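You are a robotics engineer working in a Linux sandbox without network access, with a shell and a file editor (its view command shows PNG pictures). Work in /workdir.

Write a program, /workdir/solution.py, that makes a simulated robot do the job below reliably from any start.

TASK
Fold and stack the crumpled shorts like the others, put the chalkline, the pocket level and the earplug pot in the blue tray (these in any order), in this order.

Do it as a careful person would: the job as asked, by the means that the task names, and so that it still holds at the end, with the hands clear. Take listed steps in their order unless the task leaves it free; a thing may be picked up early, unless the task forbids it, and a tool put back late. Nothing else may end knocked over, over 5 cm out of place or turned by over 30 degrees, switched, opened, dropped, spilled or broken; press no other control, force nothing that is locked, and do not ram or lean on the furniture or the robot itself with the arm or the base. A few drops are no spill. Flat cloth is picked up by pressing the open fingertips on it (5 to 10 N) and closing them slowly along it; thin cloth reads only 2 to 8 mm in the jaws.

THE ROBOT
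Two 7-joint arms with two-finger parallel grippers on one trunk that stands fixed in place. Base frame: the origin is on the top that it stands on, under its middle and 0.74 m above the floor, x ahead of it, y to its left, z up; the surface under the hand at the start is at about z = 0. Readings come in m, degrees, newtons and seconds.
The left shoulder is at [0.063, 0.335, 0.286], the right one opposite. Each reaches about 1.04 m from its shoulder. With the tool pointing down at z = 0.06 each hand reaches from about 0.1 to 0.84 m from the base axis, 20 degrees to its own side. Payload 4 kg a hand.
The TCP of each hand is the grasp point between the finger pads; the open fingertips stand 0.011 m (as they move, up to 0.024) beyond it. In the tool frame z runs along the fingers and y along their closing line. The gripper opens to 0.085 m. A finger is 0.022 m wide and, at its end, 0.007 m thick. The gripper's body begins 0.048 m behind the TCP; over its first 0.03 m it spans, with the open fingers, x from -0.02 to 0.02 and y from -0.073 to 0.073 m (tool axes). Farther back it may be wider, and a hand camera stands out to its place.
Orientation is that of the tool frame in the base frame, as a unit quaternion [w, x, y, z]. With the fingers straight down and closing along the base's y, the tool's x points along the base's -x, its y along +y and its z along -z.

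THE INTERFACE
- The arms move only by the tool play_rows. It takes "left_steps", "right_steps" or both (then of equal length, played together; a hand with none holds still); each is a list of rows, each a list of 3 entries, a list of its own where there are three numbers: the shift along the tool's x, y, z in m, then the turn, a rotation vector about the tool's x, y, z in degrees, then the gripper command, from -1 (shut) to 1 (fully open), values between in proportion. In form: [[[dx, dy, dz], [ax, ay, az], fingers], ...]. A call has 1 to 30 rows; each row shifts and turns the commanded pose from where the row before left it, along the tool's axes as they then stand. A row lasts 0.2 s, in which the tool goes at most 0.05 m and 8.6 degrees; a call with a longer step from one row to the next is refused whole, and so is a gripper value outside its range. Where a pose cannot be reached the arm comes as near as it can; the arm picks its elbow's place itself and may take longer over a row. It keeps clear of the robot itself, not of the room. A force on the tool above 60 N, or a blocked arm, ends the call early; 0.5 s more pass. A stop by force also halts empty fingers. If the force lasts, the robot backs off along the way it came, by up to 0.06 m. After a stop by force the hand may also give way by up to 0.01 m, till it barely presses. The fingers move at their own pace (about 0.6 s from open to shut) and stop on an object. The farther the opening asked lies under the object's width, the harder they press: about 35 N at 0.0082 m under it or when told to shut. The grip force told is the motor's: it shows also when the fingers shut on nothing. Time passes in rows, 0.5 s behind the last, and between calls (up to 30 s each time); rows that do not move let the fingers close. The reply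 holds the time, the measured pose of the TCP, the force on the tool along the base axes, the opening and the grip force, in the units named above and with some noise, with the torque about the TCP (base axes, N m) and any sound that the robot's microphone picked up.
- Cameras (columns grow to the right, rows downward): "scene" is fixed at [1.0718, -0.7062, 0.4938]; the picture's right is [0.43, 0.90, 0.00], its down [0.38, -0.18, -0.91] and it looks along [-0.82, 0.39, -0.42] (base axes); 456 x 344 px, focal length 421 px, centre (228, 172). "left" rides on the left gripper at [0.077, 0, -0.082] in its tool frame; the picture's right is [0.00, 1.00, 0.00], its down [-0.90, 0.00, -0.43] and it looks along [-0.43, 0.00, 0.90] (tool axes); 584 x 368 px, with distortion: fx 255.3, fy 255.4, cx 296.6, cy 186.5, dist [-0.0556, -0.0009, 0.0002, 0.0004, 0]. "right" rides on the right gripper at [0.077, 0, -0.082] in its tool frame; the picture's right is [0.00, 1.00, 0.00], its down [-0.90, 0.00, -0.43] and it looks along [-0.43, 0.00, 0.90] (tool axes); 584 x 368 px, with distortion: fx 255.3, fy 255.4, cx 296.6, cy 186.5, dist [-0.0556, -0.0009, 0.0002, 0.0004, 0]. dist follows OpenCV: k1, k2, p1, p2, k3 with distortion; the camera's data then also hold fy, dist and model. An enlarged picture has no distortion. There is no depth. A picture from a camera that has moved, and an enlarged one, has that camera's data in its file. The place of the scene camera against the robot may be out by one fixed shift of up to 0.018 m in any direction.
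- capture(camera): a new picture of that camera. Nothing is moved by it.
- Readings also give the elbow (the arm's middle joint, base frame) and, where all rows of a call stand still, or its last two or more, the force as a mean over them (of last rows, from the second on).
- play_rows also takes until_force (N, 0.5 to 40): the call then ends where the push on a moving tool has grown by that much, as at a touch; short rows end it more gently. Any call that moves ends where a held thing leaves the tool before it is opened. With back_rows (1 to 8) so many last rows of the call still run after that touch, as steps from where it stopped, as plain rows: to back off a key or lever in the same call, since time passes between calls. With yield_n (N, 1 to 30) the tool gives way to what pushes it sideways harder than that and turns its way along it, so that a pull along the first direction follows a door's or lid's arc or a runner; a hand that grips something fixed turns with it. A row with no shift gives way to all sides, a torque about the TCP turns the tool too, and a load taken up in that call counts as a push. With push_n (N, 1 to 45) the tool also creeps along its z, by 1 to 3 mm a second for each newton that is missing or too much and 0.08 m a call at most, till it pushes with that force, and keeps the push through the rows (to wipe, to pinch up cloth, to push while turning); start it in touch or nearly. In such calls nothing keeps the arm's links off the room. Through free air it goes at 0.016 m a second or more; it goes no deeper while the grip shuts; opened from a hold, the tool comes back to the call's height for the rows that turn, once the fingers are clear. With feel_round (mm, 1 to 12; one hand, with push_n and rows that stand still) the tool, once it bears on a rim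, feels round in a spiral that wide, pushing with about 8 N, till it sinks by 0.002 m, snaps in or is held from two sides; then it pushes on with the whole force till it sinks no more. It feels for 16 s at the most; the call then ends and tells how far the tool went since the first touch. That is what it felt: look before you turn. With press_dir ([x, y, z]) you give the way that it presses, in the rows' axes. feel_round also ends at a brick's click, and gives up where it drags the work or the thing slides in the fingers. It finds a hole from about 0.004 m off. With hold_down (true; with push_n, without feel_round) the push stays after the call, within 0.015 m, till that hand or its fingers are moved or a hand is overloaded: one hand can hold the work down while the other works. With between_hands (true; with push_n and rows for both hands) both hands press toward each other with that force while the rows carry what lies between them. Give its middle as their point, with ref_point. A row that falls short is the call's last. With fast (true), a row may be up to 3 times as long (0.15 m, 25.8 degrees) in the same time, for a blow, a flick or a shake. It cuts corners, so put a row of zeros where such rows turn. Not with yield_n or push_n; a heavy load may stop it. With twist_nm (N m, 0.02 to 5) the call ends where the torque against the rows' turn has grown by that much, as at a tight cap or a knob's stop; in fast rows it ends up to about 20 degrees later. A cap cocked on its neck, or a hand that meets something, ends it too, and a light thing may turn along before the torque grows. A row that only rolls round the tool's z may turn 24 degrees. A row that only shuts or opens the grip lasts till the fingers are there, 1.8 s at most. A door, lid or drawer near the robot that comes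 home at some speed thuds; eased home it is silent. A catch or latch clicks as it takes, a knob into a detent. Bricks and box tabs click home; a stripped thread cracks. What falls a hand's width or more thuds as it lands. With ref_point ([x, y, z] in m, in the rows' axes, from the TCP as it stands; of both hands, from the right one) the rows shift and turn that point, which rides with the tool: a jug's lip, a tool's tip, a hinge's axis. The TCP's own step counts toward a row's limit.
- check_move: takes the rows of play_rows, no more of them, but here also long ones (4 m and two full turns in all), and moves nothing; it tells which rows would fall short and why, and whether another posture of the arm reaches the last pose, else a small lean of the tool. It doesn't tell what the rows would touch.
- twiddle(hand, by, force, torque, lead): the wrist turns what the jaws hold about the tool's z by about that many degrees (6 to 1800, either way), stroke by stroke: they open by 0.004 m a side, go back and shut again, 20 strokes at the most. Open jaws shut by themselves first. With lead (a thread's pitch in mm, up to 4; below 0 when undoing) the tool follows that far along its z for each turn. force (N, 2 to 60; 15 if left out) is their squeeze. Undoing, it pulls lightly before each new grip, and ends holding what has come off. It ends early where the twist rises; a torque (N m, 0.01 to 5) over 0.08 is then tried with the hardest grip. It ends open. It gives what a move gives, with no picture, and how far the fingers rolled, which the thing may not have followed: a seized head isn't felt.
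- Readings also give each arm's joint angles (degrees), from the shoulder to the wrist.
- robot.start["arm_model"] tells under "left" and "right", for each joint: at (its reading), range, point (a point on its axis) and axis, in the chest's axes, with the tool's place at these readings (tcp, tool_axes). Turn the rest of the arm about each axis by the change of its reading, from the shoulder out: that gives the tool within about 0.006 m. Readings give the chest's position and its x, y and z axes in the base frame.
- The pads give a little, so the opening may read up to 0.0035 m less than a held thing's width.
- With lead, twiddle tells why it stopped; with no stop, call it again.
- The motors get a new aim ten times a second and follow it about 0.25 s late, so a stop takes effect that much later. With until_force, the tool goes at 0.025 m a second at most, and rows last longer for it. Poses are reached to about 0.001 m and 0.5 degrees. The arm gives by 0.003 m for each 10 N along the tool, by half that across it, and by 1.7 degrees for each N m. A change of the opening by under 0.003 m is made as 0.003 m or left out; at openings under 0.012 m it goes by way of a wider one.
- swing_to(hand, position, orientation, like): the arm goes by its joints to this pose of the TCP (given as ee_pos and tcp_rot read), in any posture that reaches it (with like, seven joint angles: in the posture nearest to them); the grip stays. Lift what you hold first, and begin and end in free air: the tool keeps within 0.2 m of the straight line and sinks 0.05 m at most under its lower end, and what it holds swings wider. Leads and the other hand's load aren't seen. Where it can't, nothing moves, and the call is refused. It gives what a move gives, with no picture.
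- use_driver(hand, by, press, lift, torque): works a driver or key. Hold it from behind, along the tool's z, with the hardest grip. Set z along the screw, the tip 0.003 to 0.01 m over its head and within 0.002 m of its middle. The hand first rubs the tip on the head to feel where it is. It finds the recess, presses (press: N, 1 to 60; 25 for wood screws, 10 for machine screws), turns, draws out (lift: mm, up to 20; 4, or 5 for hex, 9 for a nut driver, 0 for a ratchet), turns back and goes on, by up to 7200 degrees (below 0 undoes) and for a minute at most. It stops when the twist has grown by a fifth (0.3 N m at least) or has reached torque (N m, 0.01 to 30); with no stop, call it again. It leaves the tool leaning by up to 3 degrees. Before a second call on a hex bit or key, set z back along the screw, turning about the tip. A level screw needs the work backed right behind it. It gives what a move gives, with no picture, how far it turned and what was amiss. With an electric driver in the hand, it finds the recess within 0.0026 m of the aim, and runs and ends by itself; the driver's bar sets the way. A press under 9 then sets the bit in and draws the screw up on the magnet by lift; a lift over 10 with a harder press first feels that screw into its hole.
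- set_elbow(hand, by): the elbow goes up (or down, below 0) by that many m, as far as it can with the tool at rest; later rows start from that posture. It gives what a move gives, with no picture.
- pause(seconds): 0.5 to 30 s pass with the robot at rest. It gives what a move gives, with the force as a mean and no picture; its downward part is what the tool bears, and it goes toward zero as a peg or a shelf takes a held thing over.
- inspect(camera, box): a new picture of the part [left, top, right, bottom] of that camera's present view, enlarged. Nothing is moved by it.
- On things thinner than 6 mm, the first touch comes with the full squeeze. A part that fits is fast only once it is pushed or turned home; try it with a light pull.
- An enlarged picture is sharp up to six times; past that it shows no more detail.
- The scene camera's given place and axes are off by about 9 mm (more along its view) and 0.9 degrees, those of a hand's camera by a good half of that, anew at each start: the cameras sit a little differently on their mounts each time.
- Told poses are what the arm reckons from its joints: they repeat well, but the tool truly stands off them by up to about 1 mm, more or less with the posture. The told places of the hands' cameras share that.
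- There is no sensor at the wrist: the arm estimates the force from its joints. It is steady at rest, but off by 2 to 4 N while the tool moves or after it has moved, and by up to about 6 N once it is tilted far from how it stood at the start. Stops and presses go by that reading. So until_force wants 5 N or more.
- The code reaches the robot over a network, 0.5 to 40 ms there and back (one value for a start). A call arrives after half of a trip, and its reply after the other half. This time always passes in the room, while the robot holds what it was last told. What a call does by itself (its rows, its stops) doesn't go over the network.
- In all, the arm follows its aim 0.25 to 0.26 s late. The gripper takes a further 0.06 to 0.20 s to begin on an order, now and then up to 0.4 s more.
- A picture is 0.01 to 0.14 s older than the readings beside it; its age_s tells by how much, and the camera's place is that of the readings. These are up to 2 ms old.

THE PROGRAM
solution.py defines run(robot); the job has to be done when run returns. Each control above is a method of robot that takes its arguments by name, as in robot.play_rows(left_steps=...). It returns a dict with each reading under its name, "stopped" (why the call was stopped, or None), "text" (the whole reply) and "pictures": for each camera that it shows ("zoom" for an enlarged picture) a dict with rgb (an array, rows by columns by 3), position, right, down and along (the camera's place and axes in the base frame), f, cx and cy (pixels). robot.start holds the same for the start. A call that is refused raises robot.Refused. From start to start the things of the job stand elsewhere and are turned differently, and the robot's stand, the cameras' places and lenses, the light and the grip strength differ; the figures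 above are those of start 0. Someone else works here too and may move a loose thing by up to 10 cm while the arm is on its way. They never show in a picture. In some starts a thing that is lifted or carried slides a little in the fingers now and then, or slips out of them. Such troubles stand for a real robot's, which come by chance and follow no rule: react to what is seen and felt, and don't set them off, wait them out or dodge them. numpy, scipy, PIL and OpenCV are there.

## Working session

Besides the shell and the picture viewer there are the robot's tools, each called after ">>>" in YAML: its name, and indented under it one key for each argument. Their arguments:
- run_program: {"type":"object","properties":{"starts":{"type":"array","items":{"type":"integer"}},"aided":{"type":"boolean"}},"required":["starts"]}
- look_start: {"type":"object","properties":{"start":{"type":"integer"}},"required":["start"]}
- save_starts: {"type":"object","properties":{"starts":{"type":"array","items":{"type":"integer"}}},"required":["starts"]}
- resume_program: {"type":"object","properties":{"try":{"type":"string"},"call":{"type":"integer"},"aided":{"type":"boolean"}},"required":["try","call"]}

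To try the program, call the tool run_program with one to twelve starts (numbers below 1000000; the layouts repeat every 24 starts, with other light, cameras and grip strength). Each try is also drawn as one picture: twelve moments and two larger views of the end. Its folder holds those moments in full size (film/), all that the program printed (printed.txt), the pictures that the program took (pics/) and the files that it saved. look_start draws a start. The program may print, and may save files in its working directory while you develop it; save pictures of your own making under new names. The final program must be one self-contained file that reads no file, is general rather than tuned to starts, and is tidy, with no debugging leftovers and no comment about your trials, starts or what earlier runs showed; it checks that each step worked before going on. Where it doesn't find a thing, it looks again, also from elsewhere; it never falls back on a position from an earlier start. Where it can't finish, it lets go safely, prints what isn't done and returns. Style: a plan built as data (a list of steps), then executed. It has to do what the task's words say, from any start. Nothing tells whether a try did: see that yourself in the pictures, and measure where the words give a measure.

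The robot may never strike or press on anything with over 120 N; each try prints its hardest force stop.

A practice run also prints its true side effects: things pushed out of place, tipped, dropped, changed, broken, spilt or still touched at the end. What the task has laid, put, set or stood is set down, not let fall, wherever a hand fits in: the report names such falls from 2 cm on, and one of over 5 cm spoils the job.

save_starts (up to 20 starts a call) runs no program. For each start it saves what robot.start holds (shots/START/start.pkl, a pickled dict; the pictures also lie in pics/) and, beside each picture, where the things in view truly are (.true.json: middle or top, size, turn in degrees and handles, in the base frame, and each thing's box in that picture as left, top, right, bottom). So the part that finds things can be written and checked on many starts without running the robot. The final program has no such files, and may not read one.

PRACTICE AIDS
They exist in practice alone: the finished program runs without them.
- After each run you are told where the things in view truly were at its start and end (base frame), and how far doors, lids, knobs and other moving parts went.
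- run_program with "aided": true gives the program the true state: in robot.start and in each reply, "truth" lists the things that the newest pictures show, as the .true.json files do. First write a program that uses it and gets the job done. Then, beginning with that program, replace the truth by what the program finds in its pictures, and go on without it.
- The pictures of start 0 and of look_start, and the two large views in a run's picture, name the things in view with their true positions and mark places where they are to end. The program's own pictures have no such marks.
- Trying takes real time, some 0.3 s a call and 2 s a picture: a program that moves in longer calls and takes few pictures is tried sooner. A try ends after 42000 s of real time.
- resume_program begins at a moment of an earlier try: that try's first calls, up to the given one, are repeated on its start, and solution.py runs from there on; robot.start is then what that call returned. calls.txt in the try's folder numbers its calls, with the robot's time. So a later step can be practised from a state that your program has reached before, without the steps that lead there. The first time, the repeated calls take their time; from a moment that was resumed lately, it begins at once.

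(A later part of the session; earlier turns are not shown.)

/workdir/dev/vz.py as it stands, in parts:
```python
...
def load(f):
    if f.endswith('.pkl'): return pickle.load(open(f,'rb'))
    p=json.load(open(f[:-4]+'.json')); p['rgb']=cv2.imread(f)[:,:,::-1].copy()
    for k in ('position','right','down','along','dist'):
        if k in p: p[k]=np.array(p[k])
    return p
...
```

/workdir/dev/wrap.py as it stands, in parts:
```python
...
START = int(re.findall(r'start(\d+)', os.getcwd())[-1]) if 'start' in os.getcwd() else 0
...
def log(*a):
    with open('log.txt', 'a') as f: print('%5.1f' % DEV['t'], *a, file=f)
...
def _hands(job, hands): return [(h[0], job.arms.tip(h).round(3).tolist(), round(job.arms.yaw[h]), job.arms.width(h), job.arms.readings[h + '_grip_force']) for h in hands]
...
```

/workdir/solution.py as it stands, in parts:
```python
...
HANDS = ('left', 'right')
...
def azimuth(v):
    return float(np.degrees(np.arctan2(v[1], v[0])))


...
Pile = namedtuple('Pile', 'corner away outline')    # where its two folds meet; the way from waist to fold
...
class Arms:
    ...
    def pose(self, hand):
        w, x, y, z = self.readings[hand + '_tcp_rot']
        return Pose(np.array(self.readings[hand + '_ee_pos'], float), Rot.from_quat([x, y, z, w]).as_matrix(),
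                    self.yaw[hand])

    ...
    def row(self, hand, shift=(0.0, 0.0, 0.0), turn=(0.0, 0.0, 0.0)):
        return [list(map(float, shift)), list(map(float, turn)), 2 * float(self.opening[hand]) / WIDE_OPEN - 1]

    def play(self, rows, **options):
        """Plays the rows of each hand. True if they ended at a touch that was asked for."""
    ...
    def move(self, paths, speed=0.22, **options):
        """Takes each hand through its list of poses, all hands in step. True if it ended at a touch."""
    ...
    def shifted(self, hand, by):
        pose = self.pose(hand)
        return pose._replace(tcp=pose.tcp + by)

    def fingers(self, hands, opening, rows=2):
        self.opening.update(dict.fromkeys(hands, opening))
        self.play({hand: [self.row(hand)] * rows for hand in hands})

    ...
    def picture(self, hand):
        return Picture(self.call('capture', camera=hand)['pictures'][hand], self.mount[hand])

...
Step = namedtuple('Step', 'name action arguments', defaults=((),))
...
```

```bash
cd /workdir && sed -n 900,1356p solution.py
```

```text
    sharp = job.see_seams(shorts)
    waist = shorts.waist(sharp) if job.hangs else None
    if waist and (dist(waist[0].tip, SHOULDER['left'][:2]) > 0.83 or waist[0].tip[1] - waist[1].tip[1] < 0.15):
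        waist = None
    return shorts, sharp, waist


def free_waistband(job):
    """Hangs the shorts out, again and again, till both ends of the waistband can be pinched."""
    while True:
        shorts, sharp, job.waist = see_waist(job)
        if job.waist:
            return
        if job.hangs == len(HANGS):
            raise Trouble('the waistband does not come free')
        corner, twist = corner_to_hang_by(job, shorts, sharp)
        take_corners(job, {'right': corner}, {'right': azimuth(corner.inward) - 90})
        hang_out(job, corner.inward, twist)


def spread(job):
    """Hangs the shorts by both waist corners and draws them flat over the table's edge. The hands hold on."""
    arms = job.arms
    waist, job.waist = job.waist or see_waist(job)[2], None
    if not waist:
        raise Unfolded('the waistband does not lie free')
    job.step_aside('right')
    take_corners(job, dict(zip(HANDS, waist)), {'left': -70, 'right': -80})
    side = {'left': 1, 'right': -1}
    job.shorts_at = np.array([job.edge - 0.25, job.lane])
    carry(job, {hand: [(arms.tip(hand) + [0, 0, 0.1], arms.yaw[hand]),
                       ([job.edge - 0.1, job.lane + side[hand] * 0.15, 0.52], -90)] for hand in HANDS}, speed=0.24)
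    taut = draw_taut(job, WAIST + 0.01)
    span = min(taut, WAIST - 0.01) - 0.006
    carry(job, {hand: [([job.edge + x, job.lane + side[hand] * span / 2, z], -90 - side[hand] * turn)
                       for x, z, turn in SPREADING] for hand in HANDS})
    if not WAIST - 0.055 < taut < WAIST + 0.005:
        raise Unfolded('the hands did not hold the ends of the waistband')


def join_waist_corners(job):
    """Lets go of the left waist corner and lays the right one on it."""
    arms = job.arms
    if arms.opening['right'] > 0:
        raise Unfolded('the waistband has been let go')
    pinched = arms.tip('left')[:2]
    job.shorts_at = pinched + [0.22, -0.1]
    release(job, ['left'])
    job.step_aside('left')
    lay_corner(job, pinched - [0.004, 0.016], 90, 0.1, heading(135))
    job.waist_corner = pinched + 0.016 * heading(135)


def lay_corner(job, goal, turn, height, outward_way):
    """Carries the corner in the right hand in a low arc to a goal, turning it on the way, and lets it go.

    The open fingers leave outward just over the cloth, and so turn down the tip that was pinched.
    """
    arms = job.arms
    start, yaw = arms.tip('right'), arms.yaw['right']
    carry(job, {'right': [(at(mix(start[:2], goal, share), z), yaw + turn * share)
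                          for share, z in ((0.28, height), (0.7, height + 0.01), (1, 0.017))]})
    arms.fingers(['right'], LETTING_GO, rows=3)
    sweep = [arms.pose('right'), *arms.route('right', [(at(goal + 0.045 * outward_way, 0.017), yaw + turn)])]
    arms.move({'right': [lowest_at(pose, LETTING_GO, 0.015) for pose in sweep]}, speed=0.08)
    arms.withdraw(['right'])


def hem_corners(job, shorts):
    """The hem corners, outer and inner, of the leg that lies underneath, and the outer one of the leg on top."""
    waist = job.waist_corner
    ends = [c for c in shorts.corners(14, 125) if SIDE - 0.07 < dist(c.tip, waist) < SIDE + 0.05]
    ends.sort(key=lambda c: azimuth(c.tip - waist))
    if len(ends) < 3 or dist(ends[-1].tip, waist + [LENGTH, FLARE]) > 0.1:
        raise Unfolded('the legs do not lie side by side')
    upper, *inner, lower = ends
    if all(abs(dist(c.tip, upper.tip) - HEM) > 0.04 for c in inner):
        raise Unfolded('the upper leg does not lie flat')
    return lower, min(inner, key=lambda c: abs(dist(c.tip, lower.tip) - HEM + 0.04)), upper


def stroke_out(job, outer, inner):
    """Strokes outward across the lower leg, to turn back its side where that lies folded over."""
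    arms, across = job.arms, unit(outer.tip - inner.tip)
    far = min(HEM - 0.025 - dist(outer.tip, inner.tip), job.pile.corner[1] - 0.055 - outer.tip[1])
    strokes = [Pinch(outer.tip + 0.085 * left_of(across) + out * across, azimuth(across), WIDE_OPEN)
               for out in (-0.11, far)]
    hover(job, {'right': strokes[0]})
    arms.move({'right': [pinch_pose('right', strokes[0], z) for z in (0.08, 0.02)]})
    arms.move({'right': [pinch_pose('right', stroke, 0.006) for stroke in strokes]}, speed=0.08)
    arms.withdraw(['right'])


def join_hems(job):
    """Lays the hem corner of the upper leg on that of the lower one, once that leg lies at its full width."""
    for _ in range(3):
        shorts = job.see_shorts()
        lower, inner, upper = hem_corners(job, shorts)
        if dist(lower.tip, inner.tip) > HEM - 0.03:
            break
        stroke_out(job, lower, inner)
    else:
        raise Unfolded('the lower leg stays folded over')
    side = shorts.outline[np.linalg.norm(shorts.outline - lower.tip, axis=1) < 0.1, 1].max()
    take_corners(job, {'right': upper}, {'right': 30})
    job.shorts_at = job.waist_corner + [LENGTH / 2, -0.05]
    lay_corner(job, np.array([lower.tip[0] - 0.008, side - 0.009]), wrap(38 - azimuth(upper.inward)), 0.12, heading(38))


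def measure_half(job, shorts):
    """The way down the legs, and the two ends of the line where the lengthwise fold is to be folded across.

    With them comes the length of cloth that a pinch which was let go has left gathered in a ridge along that line.
    """
    outline, waist = shorts.outline, job.waist_corner
    outer, inner = (shorts.corner_near(waist - [0, y], 0.06) for y in (0, WAIST / 2))
    if not outer or not inner or not 0.088 < shorts.area < 0.135:
        raise Unfolded('the shorts do not lie folded lengthwise')
    point, way = fit_line(np.roll(outline, -inner.index, 0)[10:130], [1, 0])
    along, across = ((outline - point) @ np.array([way, left_of(way)]).T).T
    along -= np.percentile(along[(across > 0.02) & (across < 0.16) & (along < 0)], 30)
    if not (LENGTH - 0.04 < along.max() < LENGTH + 0.04 and 0.24 < np.ptp(across) < 0.33):
        raise Unfolded('the lengthwise fold is not of the right size')
    gathered = max(LENGTH - along.max(), 0)
    line = np.flatnonzero(np.abs(along - CROSS_FOLD + gathered) < 0.004)
    return way, outline[line[np.argmin(across[line])]], outline[line[np.argmax(across[line])]], gathered


def stack(job):
    """Lifts the half-folded shorts at the cross fold and lays them on the pile, legs under and waist on top."""
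    arms = job.arms
    if job.on_pile:                     # they slipped out as they were laid; the next step judges them
        return
    if job.waist_corner is None:
        raise Unfolded('the lengthwise fold has come undone')
    job.step_aside('right')
    job.see_pile()
    for opening, depth in SIDE_PINCHES:
        way, closed_end, open_end, gathered = measure_half(job, job.see_shorts())
        across = left_of(way)
        right, left = closed_end + 0.02 * across, open_end - depth * across
        pinches = {'right': Pinch(right, yaw_near('right', right, way, -90), 0.05),
                   'left': Pinch(left, yaw_near('left', left, way, -45), opening)}
        hover(job, pinches)
        take_up(job, pinches, surface=0.004)
        if arms.width('left') > 0.0048:
            break
        release(job, HANDS)
    else:
        raise Trouble('not all layers come up at the open side')
    lay_on_pile(job, azimuth(way), (arms.tip('right')[:2] - closed_end) @ across, gathered)


def lay_on_pile(job, lay, margin, gathered):
    """Lays the shorts, held at the cross fold, on the pile; margin is from the right hand to the centre fold."""
    arms, pile = job.arms, job.pile
    offsets = {'right': margin, 'left': margin + dist(arms.tip('left'), arms.tip('right'))}
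    loops = {'right': gathered / 2, 'left': gathered / 2 + 0.008}       # how far the fold unrolls beyond the fingers
    path = [(0.28, 0.31), (0.275, 0.245), (0.23, 0.175), (0.05, 0.03), (0.015, 0.016)]
    stops = {}
    for hand in HANDS:
        end = pile.corner + left_of(pile.away) * offsets[hand] - pile.away * loops[hand]
        yaw = arms.yaw[hand] + azimuth(pile.away) - lay
        stops[hand] = [(arms.tip(hand) + [0, 0, 0.3], arms.yaw[hand])]
        stops[hand] += [(at(end - pile.away * short, PILE_TOP + z), yaw) for short, z in path]
    carry(job, {hand: stops[hand][:2] for hand in HANDS})
    job.on_pile = True
    carry(job, {hand: stops[hand][2:] for hand in HANDS}, speed=0.15)
    release(job, HANDS)


def measure_stack(job):
    """How far the shorts stand out over the pile, and how plainly their waistband shows where the pile's did."""
    pile, middle = job.pile, job.pile.outline.mean(0)
    picture = job.arms.look('left', middle + [0, -0.03], 0.45)
    view = Map(picture, PILE_TOP + 0.01, middle - 0.3, middle + 0.3)
    cloth = [patch for patch in view.patches(view.cloth(), 0.03) if view.sample(patch, [middle])[0] > 0.5]
    if not cloth:
        raise Trouble('the pile is not seen')
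    hull = cv2.convexHull((pile.outline * 1000).astype('f4'))
    outline = view.outline(cloth[0])
    sides = outline[(pile.corner - outline) @ pile.away < CROSS_FOLD - 0.025]       # the seam tells of the waist's edge
    standing_out = max(-cv2.pointPolygonTest(hull, point.tolist(), True) for point in sides * 1000)
    top = job.close_up('left', picture, pile.outline, PILE_TOP + 0.025)
    fold = pile.corner + np.arange(0.16, 0.02, -0.002)[:, None] * left_of(pile.away)
    return standing_out / 1000, max(seam_along(top, fold - (CROSS_FOLD + more) * pile.away) for more in (0, 0.012))


def check_stack(job):
    job.step_aside('right')
    standing_out, seam = measure_stack(job)
    if standing_out > 0.028:
        raise Unfolded('the shorts stand out over the pile')
    if seam < SEAM:
        raise Unfolded('the waistband does not show on top of the pile')


# ---------------------------------------------------------------- the small things

Transfer = namedtuple('Transfer', 'hand pitch pick_yaw goal place_yaw')
SPARE = 0.008                   # between each open finger and the thing
FINGER_DEPTH = 0.012            # room that a finger takes behind its pad


def look_at_things(job, place, height):
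    """A picture from above a place near the robot, by whichever hand gets there."""
    for hand in sorted(HANDS, key=lambda h: dist(SHOULDER[h][:2], place) + 0.1 * (h == 'right')):
        job.step_aside(HANDS[hand == 'left'])
        try:
            return job.arms.look(hand, place, height)
        except Trouble:
            continue
    raise Trouble(f'no camera gets over {np.round(place, 2)}')


def see_item(job, kind):
    """The thing from straight above. It is sought where it was last seen, then all round."""
    behind_pile = job.pile.corner - [0.42, -0.05]
    places = [job.items[kind].centre] * (kind in job.items) + [behind_pile + [0, y] for y in (0, -0.25, 0.25)]
    for place in places:
        for height in (0.42, 0.32, 0.32):
            found = find_things(look_at_things(job, place, height))
            job.items.update(found)
            if kind not in found:
                break
            if dist(found[kind].centre, place) < 0.02:
                return found[kind]
            place = found[kind].centre
    raise Trouble(f'the {kind.name} is not seen')


def see_tray(job):
    """The tray from straight above, and the things that this picture shows."""
    place = job.tray.centre if job.tray else job.pile.corner - [0.41, -0.18]
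    for height in (0.42, 0.5, 0.42, 0.5):
        picture = look_at_things(job, place, height)
        tray = Tray.find(Map(picture, TRAY_RIM, place - 0.4, place + 0.4))
        if tray and dist(tray.centre, place) < 0.03:
            found = find_things(picture)
            job.tray = tray
            job.items.update(found)
            return found
        place = tray.centre if tray else place + [0.03, -0.12]
    raise Trouble('the tray is not seen')


def finger_room(obstacles, centre, way, kind):
    return box_distances(obstacles, centre, way, 0.012, kind.width / 2 + SPARE + FINGER_DEPTH).min()


def workable(hand, place, yaw, pitch):
    """Whether the hand can go down to a place and up again at this yaw and pitch, its wrist clear of the trunk."""
    poses = [pose_at(at(place, z), yaw, heading(yaw) * pitch) for z in (0.01, 0.13)]
    behind = [poses[0].tcp + poses[0].axes @ point for point in ([0, 0, -0.06], CAMERA, [0, 0, -WRIST])]
    posts = [np.zeros(2), *(shoulder[:2] for shoulder in SHOULDER.values())]
    return all(reaches(hand, pose) for pose in poses) and all(dist(p[:2], q) > 0.115 for p in behind for q in posts)


def tray_places(tray, kind, others):
    """Scored places and directions in the tray: with room for the thing and the fingers, and leaving the most."""
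    obstacles = np.concatenate([tray.walls(), *others])
    spots = np.array([tray.point(along, across) for along in np.arange(-0.07, 0.071, 0.004)
                      for across in np.arange(-0.048, 0.049, 0.004)])
    free = np.linalg.norm(spots[:, None] - obstacles, axis=2).min(1)
    places = []
    for way in (heading(azimuth(tray.way) + turn) for turn in range(0, 180, 30 if kind is POT else 90)):
        for spot in spots[free > kind.width / 2 + 0.001]:
            box = spot, way, kind.length / 2, kind.width / 2
            room = min(finger_room(obstacles, spot, way, kind) + 0.006, box_distances(obstacles, *box).min())
            left = np.minimum(free, box_distances(spots, *box)).max()
            places.append((200 * min(room, 0.007) + 10 * (room if kind is KINDS[-1] else left), spot, way))
    return sorted(places, key=lambda p: -p[0])[:200:2]


def plan_transfers(job, kind, item):
    """Ways to take a thing to a free place in the tray, the best first. The thing keeps its tilt."""
    others = [other.outline for k, other in job.items.items() if k is not kind]
    around = np.concatenate([job.tray.walls(TRAY_WALL), *others])
    if item.way is None:
        ways = [heading(a) for a in range(0, 180, 30)]
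    else:
        ways = [item.way] if kind.length > kind.width else [item.way, left_of(item.way)]
    takes = [(200 * min(finger_room(around, item.centre, way, kind), 0.006), item.centre, way) for way in ways]
    places = tray_places(job.tray, kind, others)
    plans = []
    for hand in HANDS:
        for pitch in (0, 10, -10, 18, -18, 26, -26):
            picks, drops = ([(score, spot, yaw) for score, spot, way in choices
                             for yaw in yaws_across(hand, spot, azimuth(way) + 90) if workable(hand, spot, yaw, pitch)]
                            for choices in (takes, places))
            options = [(room + score - abs(pitch) / 100 - abs(place_yaw - yaw) / 2000,
                        Transfer(hand, pitch, yaw, goal, place_yaw))
                       for room, _, yaw in picks for score, goal, place_yaw in drops]
            plans += sorted(options, key=lambda o: -o[0])[:1]
    return [plan for _, plan in sorted(plans, key=lambda p: -p[0])]


def grasp_pose(plan, place, yaw, z, opening):
    return reach_to(plan.hand, at(place, z), yaw, heading(yaw) * plan.pitch, opening=opening)


def still_there(kind, item, picture):
    """Whether a near, slanting view shows the thing in its place, or at least its colours all over that place."""
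    view = Map(picture, 0.006 + 0.8 * kind.height, item.centre - 0.12, item.centre + 0.12, 0.0015)
    seen = kind.find(view)
    if seen:
        return dist(seen.centre, item.centre) < 0.016
    return kind.colours(view)[0][view.inside(item.outline)].mean() > 0.7


def pick(job, kind, item, plan):
    """Goes down round the thing till the fingertips touch what it lies on, grips it lightly and lifts it."""
    arms, hand, opening = job.arms, plan.hand, kind.width + 2 * SPARE
    arms.move({hand: [grasp_pose(plan, item.centre, plan.pick_yaw, 0.085, WIDE_OPEN)]})
    if not still_there(kind, item, arms.picture(hand)):
        raise Trouble(f'the {kind.name} has been moved')
    arms.fingers([hand], opening)
    arms.move({hand: [grasp_pose(plan, item.centre, plan.pick_yaw, 0.06, opening)]})
    arms.move({hand: [grasp_pose(plan, item.centre, plan.pick_yaw, 0.0, opening)]}, 0.025, until_force=6)
    if arms.tip(hand)[2] > 0.019:
        raise Trouble(f'a finger came down on something beside or on the {kind.name}')
    arms.move({hand: [arms.shifted(hand, [0, 0, 0.003 + fingertip(kind.width) - fingertip(opening)])]})
    for opening in np.arange(kind.width - 0.0035, kind.width - 0.016, -0.0035):
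        arms.fingers([hand], opening)
        if arms.readings[hand + '_grip_force'] > 12:
            break
    else:
        raise Trouble(f'the {kind.name} is not between the fingers')
    if kind is not POT:                     # the pot is of thin plastic; the others bear a firmer grip
        arms.fingers([hand], opening - 0.0035)
    arms.move({hand: [arms.shifted(hand, [0, 0, 0.11])]}, 0.12)


def lower_at(job, kind, plan, place, yaw):
    """Carries the thing over a place and lowers it till it rests. True if it then is as low as it should be."""
    arms, hand = job.arms, plan.hand
    start, start_yaw = arms.tip(hand), arms.yaw[hand]
    way = [(mix(start[:2], place, share), float(mix(start_yaw, yaw, share))) for share in np.linspace(0, 1, 9)[1:]]
    arms.move({hand: [grasp_pose(plan, *stop, start[2], kind.width) for stop in way]}, 0.15)
    if arms.readings[hand + '_grip_force'] < 5:
        raise Trouble(f'the {kind.name} has slipped out')
    arms.move({hand: [grasp_pose(plan, place, yaw, 0.08, kind.width)]}, 0.12)
    arms.move({hand: [grasp_pose(plan, place, yaw, 0.0, kind.width)]}, 0.025, until_force=6)
    return arms.tip(hand)[2] < TRAY_FLOOR + 0.022


def set_down(job, kind, item, plan):
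    """Sets the thing down in the tray; if something is in the way there, back where it was."""
    arms, hand = job.arms, plan.hand
    if not lower_at(job, kind, plan, plan.goal, plan.place_yaw):
        arms.move({hand: [arms.shifted(hand, [0, 0, 0.125 - arms.tip(hand)[2]])]}, 0.12)
        lower_at(job, kind, plan, item.centre, plan.pick_yaw)
    arms.fingers([hand], min(arms.width(hand) + 0.012, WIDE_OPEN))
    arms.move({hand: [arms.shifted(hand, [0, 0, 0.09])]}, 0.12)
    arms.withdraw([hand])


def stow(job, kind):
    """Puts a thing in the tray and sees that it lies there."""
    for _ in range(3):
        item = see_tray(job).get(kind)
        if not (item and job.tray.holds(item)):
            item = see_item(job, kind)
        if job.tray.holds(item):
            return
        for plan in plan_transfers(job, kind, item):
            job.step_aside(HANDS[plan.hand == 'left'])
            try:
                job.arms.swing(plan.hand, grasp_pose(plan, item.centre, plan.pick_yaw, 0.13, WIDE_OPEN))
            except job.arms.robot.Refused:
                continue
            pick(job, kind, item, plan)
            set_down(job, kind, item, plan)
            break
        else:
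            raise Trouble(f'no hand can take the {kind.name} to the tray')
    raise Trouble(f'the {kind.name} does not stay in the tray')


def check_tray(job):
    """Looks at the tray once more, and fetches whatever is not in it."""
    found = see_tray(job)
    for kind in KINDS:
        if kind not in found or not job.tray.holds(found[kind]):
            stow(job, kind)


def stand_clear(job):
    for hand in HANDS:
        job.step_aside(hand)


# ---------------------------------------------------------------- the plan

Step = namedtuple('Step', 'name action arguments', defaults=((),))
FOLDING = [
    Step('undo folds that went wrong', undo_folds),
    Step('free the waistband of the crumpled shorts', free_waistband),
    Step('spread the shorts', spread),
    Step('lay waist corner on waist corner', join_waist_corners),
    Step('lay hem on hem', join_hems),
    Step('fold the shorts across, onto the pile', stack),
    Step('see that they lie like the others', check_stack),
]
PLAN = [
    Step('look over the table', survey),
    *FOLDING,
    *[Step(f'put the {kind.name} in the blue tray', stow, (kind,)) for kind in KINDS],
    Step('see that all three lie in the tray', check_tray),
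    Step('take the hands clear', stand_clear),
]
TRIES = 3                       # of one step in a row
FRESH_STARTS = 5                # of the folding as a whole


def lower_load(job):
    """Lowers a held thing where it is, and trails lifted cloth onto the table."""
    arms = job.arms
    holding = [hand for hand in HANDS if arms.readings[hand + '_grip_force'] > 5 and arms.width(hand) > 0.0008]
    heights = {hand: arms.tip(hand)[2] for hand in holding}
    if any(arms.width(hand) > 0.02 for hand in holding):
        arms.move({hand: [arms.shifted(hand, [0, 0, -heights[hand]])] for hand in holding}, 0.025, until_force=6)
    elif any(height > 0.04 for height in heights.values()):
        trail_down(job, holding)


def let_go(job):
    """Sets down whatever is held, opens the hands and raises them."""
    arms = job.arms
    with suppress(Trouble, arms.robot.Refused):
        lower_load(job)
    for hand in HANDS:
        if arms.opening[hand] < WIDE_OPEN or arms.tip(hand)[2] < 0.12:
            with suppress(Trouble, arms.robot.Refused):
                arms.fingers([hand], float(np.clip(arms.width(hand) + 0.012, 0.035, WIDE_OPEN)), rows=3)
                arms.withdraw([hand])
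            with suppress(Trouble, arms.robot.Refused):
                arms.fingers([hand], WIDE_OPEN)


def run(robot):
    job = Job(robot)
    index = tries = fresh_starts = 0
    while index < len(PLAN):
        step = PLAN[index]
        try:
            step.action(job, *step.arguments)
            index, tries = index + 1, 0
        except (Trouble, robot.Refused) as trouble:
            let_go(job)
            tries += 1
            given_up = isinstance(trouble, Unfolded) or tries == TRIES
            if given_up and step in FOLDING and fresh_starts < FRESH_STARTS:
                index, tries, fresh_starts = PLAN.index(FOLDING[0]), 0, fresh_starts + 1
            elif given_up:
                print(f'Stopped: {trouble}. Not done: ' + '; '.join(s.name for s in PLAN[index:]) + '.')
                return
```

```bash
cd /workdir && ls runs | tail -20 && ls runs/039_start103 2>/dev/null && sed -n 48,70p runs/039_start103/calls.txt | cut -c1-330
```

```text
038_start89
038_start90
038_start91
038_start92
038_start93
038_start94
038_start95
039_start100
039_start101
039_start102
039_start103
039_start104
039_start105
039_start106
039_start91
039_start96
039_start97
039_start98
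039_start99
040_start103
calls.txt
film
film.png
pics
printed.txt
solution.py
48 123.8 s swing_to
49 127.3 s swing_to
50 135.4 s swing_to
51 135.4 s capture
52 135.5 s capture
53 136.8 s play_rows
54 137.8 s play_rows
55 144.3 s play_rows
56 148.2 s play_rows
57 150.1 s play_rows
58 155.3 s play_rows
59 157.6 s play_rows
60 159.1 s play_rows
61 160.6 s play_rows
62 161.6 s play_rows
63 163.8 s play_rows
64 165.3 s play_rows
65 166.7 s play_rows
66 167.6 s play_rows
67 172.4 s swing_to
68 176.0 s swing_to
69 176.0 s capture
70 176.1 s inspect
```

```bash
cd /workdir && cat dev/build.sh && cat dev/c6.py && cat dev/var.json && ls dev
```

```text
#!/bin/sh
# build.sh [config.py] : dev build with wrapper, or final build without
cd /workdir
if [ -n "$1" ]; then cat src/*.py dev/wrap.py $1 > solution.py; else cat src/*.py > solution.py; fi
python3 -c "import solution" && wc -l solution.py
def configure():
    import json
    g = globals(); S = pickle.load(open(f'/workdir/dev/s{START}.pkl', 'rb')); V = json.load(open('/workdir/dev/var.json'))
    def setup(job):
        arms = job.arms
        arms.mount = S['mount']; job.pile = Pile(*S['pile']); job.edge = S['edge']; job.lane = S['lane']
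        for h in HANDS: arms.yaw[h] = azimuth(arms.pose(h).axes[:, 0]); arms.opening[h] = 0.0
        job.hangs = 1; job.held_last = np.array([job.edge - 0.24, job.pile.corner[1] - 0.09]); job.waist = [0, 0]
        log('at start', _hands(job, HANDS), [arms.readings[h + '_ft_force'] for h in HANDS])
    real_take, real_aside, real_taut, first = g['take_corners'], Job.step_aside, g['draw_taut'], [True]
    def take(job, *a):
        if first[0]: first[0] = False
        else: real_take(job, *a)
    def taut(job, most):
        if V.get('drop'):
            h = V.pop('drop'); job.arms.fingers([h], 0.04, rows=3); job.arms.move({h: [job.arms.shifted(h, [0, 0, 0.06])]}); job.arms.fingers([h], 0.0, rows=3); check_hold(job, HANDS)
        try: return real_taut(job, most)
        finally: log('after taut', _hands(job, HANDS))
    g['take_corners'], g['draw_taut'] = take, taut
    Job.step_aside = lambda job, h: None if first[0] else real_aside(job, h)
    g['PLAN'] = [Step('setup', setup)] + FOLDING[2:V.get('last', 7)]; g['FRESH_STARTS'] = 0
{"last":7}
build.sh
c0.py
c1.py
c2.py
c3.py
c4.py
c5.py
c6.py
c_things.py
cm.pkl
cm0.py
cm1.py
cm2.py
cm3.py
cmD.pkl
e1.py
e2.py
e3.py
e4.py
e5.py
e6.py
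end.py
fin.py
half.py
hc.py
hl.py
hs.py
it.py
lay.py
ld.py
lib0.py
lib1.py
lib2.py
mock.py
mock2.py
mounts009.pkl
neat.py
off.py
potset.py
pottest.py
raw.py
s103.pkl
s60.pkl
s80.pkl
seq.py
show.py
story.py
sub.py
t1.py
t2.py
var.json
vz.py
wrap.py
```

```bash
cd /workdir && cmp solution.py final_039.py && echo same && head -40 runs/040_start103/printed.txt | cut -c1-300 && cat dev/wrap.py
```

```text
same
Stopped: the waistband does not lie free. Not done: spread the shorts; lay waist corner on waist corner; lay hem on hem; fold the shorts across, onto the pile; see that they lie like the others.


# ======== development wrapper
import os, re, pickle, time, traceback
np.set_printoptions(precision=3, suppress=True, linewidth=250)
START = int(re.findall(r'start(\d+)', os.getcwd())[-1]) if 'start' in os.getcwd() else 0
DEV = dict(t=0.0, step='', n=0, job=None, pics=[], truth=None)
def log(*a):
    with open('log.txt', 'a') as f: print('%5.1f' % DEV['t'], *a, file=f)
class Proxy:
    def __init__(s, r): s.r = r; s.start = {k: v for k, v in r.start.items() if k != 'truth'}; s.Refused = r.Refused
    def __getattr__(s, name):
        def f(**kw):
            try: q = getattr(s.r, name)(**kw)
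            except s.Refused as e: log('REFUSED', name, str(e)[:120], np.round(kw.get('position', []), 2)); raise
            DEV['n'] += 1; DEV['t'] = q.get('time', DEV['t'])
            if q.get('stopped') and 'until_force' not in kw: log('STOP', name, q['stopped'][:90])
            for k in q:
                if 'out of reach' in k: log(k[:10], str(q[k])[:90], q['left_joint angles' if k[0] == 'l' else 'right_joint angles'])
                elif 'sound' in k or 'hear' in k: log(k, q[k])
            if name in ('capture', 'inspect'):
                cam = kw['camera']; p = dict(q['pictures'][cam if name == 'capture' else 'zoom']); p['rgb'] = cv2.imencode('.png', p['rgb'])[1]
                os.makedirs('p', exist_ok=True); i = len(DEV['pics']); DEV['pics'].append(0)
                who = [x.name for x in traceback.extract_stack() if x.name in WHO]
                tag = '%03d_%s_%s' % (i, cam, '-'.join(who[-2:]))
                pickle.dump((p, q.get('truth'), DEV['job'].arms.mount.get(cam, np.zeros(6)), DEV['n']), open(f'p/{tag}.pkl', 'wb'))
                x = [x for x in q.get('truth') or [] if 'own_corners' in x]
                if x and who and who[-1] in ('see_shorts', 'check_stack', 'carry'): log(tag, '#%d' % DEV['n'], x[0]['own_corners'], x[0]['neck'], x[0]['top_z'])
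                if x and who and 'check_stack' in who: log('rect', x[0]['corners'])
            return {k: v for k, v in q.items() if k != 'truth'}
        return f
WHO = {'side_views', 'see_seams', 'open_waist', 'squarest_corner', 'survey', 'see_pile', 'see_shorts', 'see_corner', 'corner_to_hang_by', 'free_waistband', 'spread', 'join_waist_corners', 'join_hems', 'stack', 'check_stack', 'see_tray', 'see_item', 'pick', 'carry', 'hang_out', 'lay_on_pile', 'lay_corner', 'take_off_pile', 'check_tray', 'trail_down'}
def _wrap(name, after):
    g = globals(); f = g[name]
    def w(*a, **k):
        try: r = f(*a, **k)
        except Trouble as e: log(name, 'raised', e); raise
        after(r, *a, **k); return r
    w.__code__ = w.__code__.replace(co_name=name); g[name] = w
def _hands(job, hands): return [(h[0], job.arms.tip(h).round(3).tolist(), round(job.arms.yaw[h]), job.arms.width(h), job.arms.readings[h + '_grip_force']) for h in hands]
_wrap('take_up', lambda r, job, p, **k: log('took', _hands(job, p), [(q.opening, round(q.yaw)) for q in p.values()]))
_wrap('draw_taut', lambda r, job, m: log('span %.3f' % r))
def _carried(r, job, stops, *a, **k):
    log('carried', _hands(job, stops), [job.arms.readings[h + '_joint angles'][:3] for h in stops])
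    if len(stops) == 2: job.arms.call('capture', camera='scene')
_wrap('carry', _carried)
_wrap('hem_corners', lambda r, *a: log('hems', [(c.tip, round(azimuth(c.inward))) for c in r]))
_wrap('measure_half', lambda r, job, s: log('half', round(azimuth(r[0]), 1), r[1], r[2], 'area %.3f' % s.area))
_wrap('pick', lambda r, job, kind, item, plan: log('picked', kind.name, item.centre, plan[:3], plan.goal, round(plan.place_yaw), _hands(job, [plan.hand])))
_wrap('lower_at', lambda r, job, kind, plan, *a: log('lowered', r, _hands(job, [plan.hand])))
_wrap('stroke_out', lambda r, job, o, i: log('stroked, hem was %.3f' % dist(o.tip, i.tip)))
_wrap('measure_stack', lambda r, job: log('faults %.3f %.3f' % r))
_wrap('see_waist', lambda r, job: log('waist', r[2] and [(c.tip, round(azimuth(c.inward))) for c in r[2]], 'strict' * bool(r[2] and r[0].free_band(r[1]))))
def side_views(job, c, hands=HANDS):
    for h in hands:
        sg = 1 if h == 'left' else -1
        try: job.arms.look(h, np.array(c) + [0, sg * 0.36], 0.17, yaws=(sg * 90,), tilts=(70, 60))
        except Trouble as e: log('no side view', e)
        job.step_aside(h)
def _step(s):
    def act(job, *a):
        DEV['job'] = job; log('==', s.name, '#%d' % DEV['n'])
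        try: s.action(job, *a)
        except (Trouble, job.arms.robot.Refused) as e: log('!!', type(e).__name__, e); raise
        if s.action is check_stack and SIDE_VIEWS: side_views(job, job.pile.outline.mean(0))
        if s.action is join_hems and SIDE_VIEWS: side_views(job, job.waist_corner + [0.25, 0.02], ['left'])
        if s.action is survey: log('pile', job.pile.corner, 'edge %.3f lane %.3f' % (job.edge, job.lane), 'shorts', job.shorts_at, {k.name: i.centre for k, i in job.items.items()})
    return s._replace(action=act)
_run = run
SIDE_VIEWS = False
def run(robot):
    global PLAN, FOLDING
    configure()
    new = {s.name: _step(s) for s in PLAN}
    PLAN = [new[s.name] for s in PLAN]; FOLDING = [new[s.name] for s in FOLDING if s.name in new]
    t0 = time.time()
    try: _run(Proxy(robot))
    except Exception: log(traceback.format_exc())
    log('end, real %d s' % (time.time() - t0))
```

```bash
cd /workdir && cp src/g_fold.py dev/g_fold_hang_anew.py && cp src_039/* src/; ls runs/040_start103; cat runs/040_start103/log.txt | cut -c1-260 | head -20; grep -h "took" runs/*/log.txt | python3 -c "
import sys,re
rows=[]
for l in sys.stdin:
    for m in re.finditer(r\"\('([lr])', \[[^\]]*\], -?\d+, ([\d.e-]+), ([\d.]+)\)\", l): rows.append((float(m[3]),float(m[2]),m[1]))
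rows.sort(); print(len(rows)); print(rows[:45])"
```

```text
calls.txt
film
film.png
log.txt
p
pics
printed.txt
solution.py
  0.0 == setup #0
  0.0 at start [('l', [0.477, 0.093, 0.005], -22, 0.0036, 24.1), ('r', [0.614, -0.202, 0.003], -105, 0.0068, 8.6)] [[0.0, -2.7, 7.0], [-1.4, 1.7, 7.0]]
  0.0 == spread the shorts #0
147.6 carried [('l', [0.629, -0.001, 0.515], -90, 0.0032, 24.1), ('r', [0.628, -0.3, 0.516], -90, 0.0043, 2.7)] [[24.9, 32.4, -18.2], [5.4, 26.8, 7.3]]
149.7 draw_taut raised stopped in row 8 (right hand): the held thing left the tool; the commanded pose is now the measured one
149.7 after taut [('l', [0.629, 0.035, 0.513], -90, 0.0032, 24.0), ('r', [0.628, -0.336, 0.517], -90, 0.0, 19.2)]
163.1 carried [('l', [0.287, -0.148, 0.015], -90, 0.0032, 24.1)] [[56.5, 48.2, -14.0]]
189.1 took [('r', [0.275, -0.151, 0.003], -90, 0.0029, 23.6)] [(0.04, -90)]
200.5 carried [('r', [0.485, 0.097, 0.009], 146, 0.0029, 23.7)] [[41.8, 55.8, -7.0]]
204.9 !! Trouble stopped in row 8 (right hand): the held thing left the tool; the commanded pose is now the measured one
204.9 == spread the shorts #22
211.8 waist None 
211.8 !! Unfolded the waistband does not lie free
211.8 end, real 659 s
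388
[(2.8, 0.0064, 'r'), (4.3, 0.0043, 'r'), (5.8, 0.0029, 'r'), (6.1, 0.005, 'l'), (6.2, 0.006, 'l'), (6.2, 0.0075, 'l'), (6.3, 0.0048, 'r'), (6.7, 0.0043, 'r'), (6.8, 0.0061, 'r'), (7.2, 0.0039, 'r'), (7.3, 0.0046, 'r'), (7.5, 0.0043, 'r'), (7.8, 0.0032, 'r'), (7.8, 0.004, 'r'), (7.8, 0.0043, 'r'), (8.3, 0.0061, 'r'), (8.5, 0.0036, 'r'), (8.6, 0.0043, 'r'), (8.6, 0.0072, 'r'), (8.8, 0.0041, 'r'), (9.0, 0.0036, 'r'), (9.1, 0.0049, 'r'), (9.2, 0.0032, 'r'), (10.0, 0.0076, 'l'), (10.2, 0.0041, 'r'), (10.3, 0.004, 'r'), (10.3, 0.0065, 'r'), (10.5, 0.0041, 'r'), (11.2, 0.0089, 'l'), (11.6, 0.0072, 'r'), (12.0, 0.0041, 'r'), (12.2, 0.0069, 'r'), (12.9, 0.0036, 'r'), (13.0, 0.0069, 'r'), (13.7, 0.006, 'r'), (14.3, 0.0072, 'r'), (15.2, 0.0067, 'l'), (15.3, 0.0069, 'r'), (15.4, 0.0076, 'r'), (15.5, 0.0084, 'r'), (15.8, 0.0079, 'l'), (16.3, 0.0077, 'l'), (16.7, 0.0081, 'r'), (16.8, 0.006, 'r'), (16.8, 0.0077, 'l')]
```

```bash
cd /workdir && cat > dev/c7.py <<'EOF'
def configure():
    import json
    g = globals(); S = pickle.load(open(f'/workdir/dev/s{START}.pkl', 'rb')); V = json.load(open('/workdir/dev/var.json'))
    def setup(job):
        arms = job.arms
        arms.mount = S['mount']; job.pile = Pile(*S['pile']); job.edge = S['edge']; job.lane = S['lane']
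        for h in HANDS: arms.yaw[h] = azimuth(arms.pose(h).axes[:, 0]); arms.opening[h] = 0.0
        def say(w): log(w, _hands(job, HANDS), [arms.readings[h + '_ft_force'] for h in HANDS])
        say('at start')
        for op in V['ops']:
            if op[0] == 'f': arms.fingers(['right'], op[1], rows=op[2])
            if op[0] == 'up': arms.move({h: [arms.shifted(h, [0, 0, op[1]])] for h in HANDS}, 0.1)
            if op[0] == 'push':
                arms.opening['right'] = 0.0
                arms.play({'right': [arms.row('right', (1e-4 * w, 0, 0)) for w in (1, -1, 1, -1)]}, push_n=7)
            if op[0] == 'pic': arms.picture('right')
            say(op)
    g['PLAN'] = [Step('setup', setup)]; g['FRESH_STARTS'] = 0; g['TRIES'] = 1
EOF
echo '{"ops":[["pic"],["f",0.0,3],["up",0.004],["f",0.0,3],["f",0.001,2],["f",0.0,2],["f",0.014,2],["f",0.0,3],["pic"],["up",0.05],["up",0.1]]}' > dev/var.json && dev/build.sh dev/c7.py
```

```text
1453 solution.py
```

>>> resume_program:
  try: "039_start103"
  call: 55

```text
start 103: the program ran to its end; ended at 156 s after 11 calls; force stops 0; side effects: work shorts is still touched; picture: runs/041_start103/film.png
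truly, at the start (base frame, m): green work shorts middle [0.499, -0.502, 0.033], its own corners (two of the hem, then the upper outer ends) [[0.549, -0.519, 0.001], [0.563, -0.402, 0.001], [0.459, -0.371, 0.003], [0.407, -0.514, 0.003]], the middle of its top edge [0.495, -0.422, 0.001], 18% lying open; chalkline middle [0.193, 0.239, 0.023], turned -97.0 degrees; blue tray top [0.26, 0.388, 0.013], turned -3.0 degrees; pocket level middle [0.218, 0.136, 0.019], turned -141.0 degrees; earplug pot middle [0.32, 0.215, 0.029], turned -3.0 degrees; folded green shorts middle [0.548, 0.335, 0.024], turned 91.0 degrees; folded green shorts middle [0.567, 0.35, 0.008], turned 88.0 degrees; pocket job board middle [0.256, 0.303, 0.005], turned -3.0 degrees; blue tray middle [0.26, 0.388, 0.029], turned -3.0 degrees
truly, at the end (base frame, m): green work shorts middle [0.466, -0.162, 0.048], its own corners (two of the hem, then the upper outer ends) [[0.487, -0.211, 0.002], [0.342, -0.439, -0.001], [0.613, -0.204, 0.157], [0.484, 0.092, 0.158]], the middle of its top edge [0.59, -0.039, 0.104], 46% lying open; chalkline middle [0.193, 0.239, 0.023], turned -97.0 degrees; blue tray top [0.26, 0.388, 0.013], turned -3.0 degrees; pocket level middle [0.218, 0.136, 0.019], turned -141.0 degrees; earplug pot middle [0.32, 0.215, 0.029], turned -3.0 degrees; folded green shorts middle [0.548, 0.335, 0.024], turned 91.0 degrees; folded green shorts middle [0.567, 0.35, 0.008], turned 88.0 degrees; pocket job board middle [0.256, 0.303, 0.005], turned -3.0 degrees; blue tray middle [0.26, 0.388, 0.029], turned -3.0 degrees
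```

```bash
cd /workdir && cut -c1-260 runs/041_start103/log.txt
```

```text
  0.0 == setup #0
  0.0 at start [('l', [0.477, 0.093, 0.005], -22, 0.0036, 24.1), ('r', [0.614, -0.202, 0.003], -105, 0.0068, 8.6)] [[0.0, -2.7, 7.0], [-1.4, 1.7, 7.0]]
  0.0 ['pic'] [('l', [0.477, 0.093, 0.005], -22, 0.0036, 24.1), ('r', [0.614, -0.202, 0.003], -105, 0.0068, 8.6)] [[0.0, -2.7, 7.0], [-1.4, 1.7, 7.0]]
145.5 ['f', 0.0, 3] [('l', [0.477, 0.093, 0.005], -22, 0.0036, 23.7), ('r', [0.614, -0.202, 0.003], -105, 0.0068, 8.3)] [[-0.1, -2.9, 7.0], [-1.3, 1.7, 7.1]]
146.8 ['up', 0.004] [('l', [0.478, 0.093, 0.006], -22, 0.0032, 23.8), ('r', [0.613, -0.202, 0.004], -105, 0.0032, 23.7)] [[0.9, -1.8, 2.0], [-1.1, 2.1, 3.1]]
147.9 ['f', 0.0, 3] [('l', [0.478, 0.093, 0.006], -22, 0.0032, 24.5), ('r', [0.613, -0.202, 0.004], -105, 0.0032, 23.8)] [[0.9, -1.8, 1.9], [-1.1, 2.1, 3.1]]
148.8 ['f', 0.001, 2] [('l', [0.478, 0.093, 0.006], -22, 0.0032, 23.9), ('r', [0.613, -0.202, 0.004], -105, 0.0032, 23.9)] [[0.8, -1.7, 1.9], [-1.1, 2.1, 3.1]]
149.8 ['f', 0.0, 2] [('l', [0.478, 0.093, 0.006], -22, 0.0032, 23.5), ('r', [0.613, -0.202, 0.004], -105, 0.0032, 23.6)] [[0.8, -1.8, 1.9], [-1.1, 2.1, 3.1]]
151.8 ['f', 0.014, 2] [('l', [0.476, 0.096, 0.006], -22, 0.0032, 23.6), ('r', [0.612, -0.2, 0.005], -105, 0.0144, 0.3)] [[-0.8, -0.4, 3.2], [0.7, -0.2, -0.5]]
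153.1 ['f', 0.0, 3] [('l', [0.476, 0.096, 0.006], -22, 0.0032, 23.8), ('r', [0.612, -0.199, 0.006], -105, 0.0032, 23.9)] [[-0.6, -1.8, 2.7], [0.2, 0.8, 1.0]]
153.1 ['pic'] [('l', [0.476, 0.096, 0.006], -22, 0.0032, 23.8), ('r', [0.612, -0.199, 0.006], -105, 0.0032, 23.9)] [[-0.6, -1.8, 2.7], [0.2, 0.8, 1.0]]
154.3 ['up', 0.05] [('l', [0.476, 0.094, 0.055], -22, 0.0032, 23.8), ('r', [0.613, -0.202, 0.053], -105, 0.0032, 23.8)] [[0.1, -4.5, -1.9], [-0.5, 2.4, -1.4]]
156.0 ['up', 0.1] [('l', [0.476, 0.094, 0.155], -22, 0.0032, 23.6), ('r', [0.613, -0.201, 0.153], -105, 0.0032, 24.5)] [[1.2, -3.5, -0.4], [0.2, 1.1, -1.4]]
156.0 end, real 193 s
```

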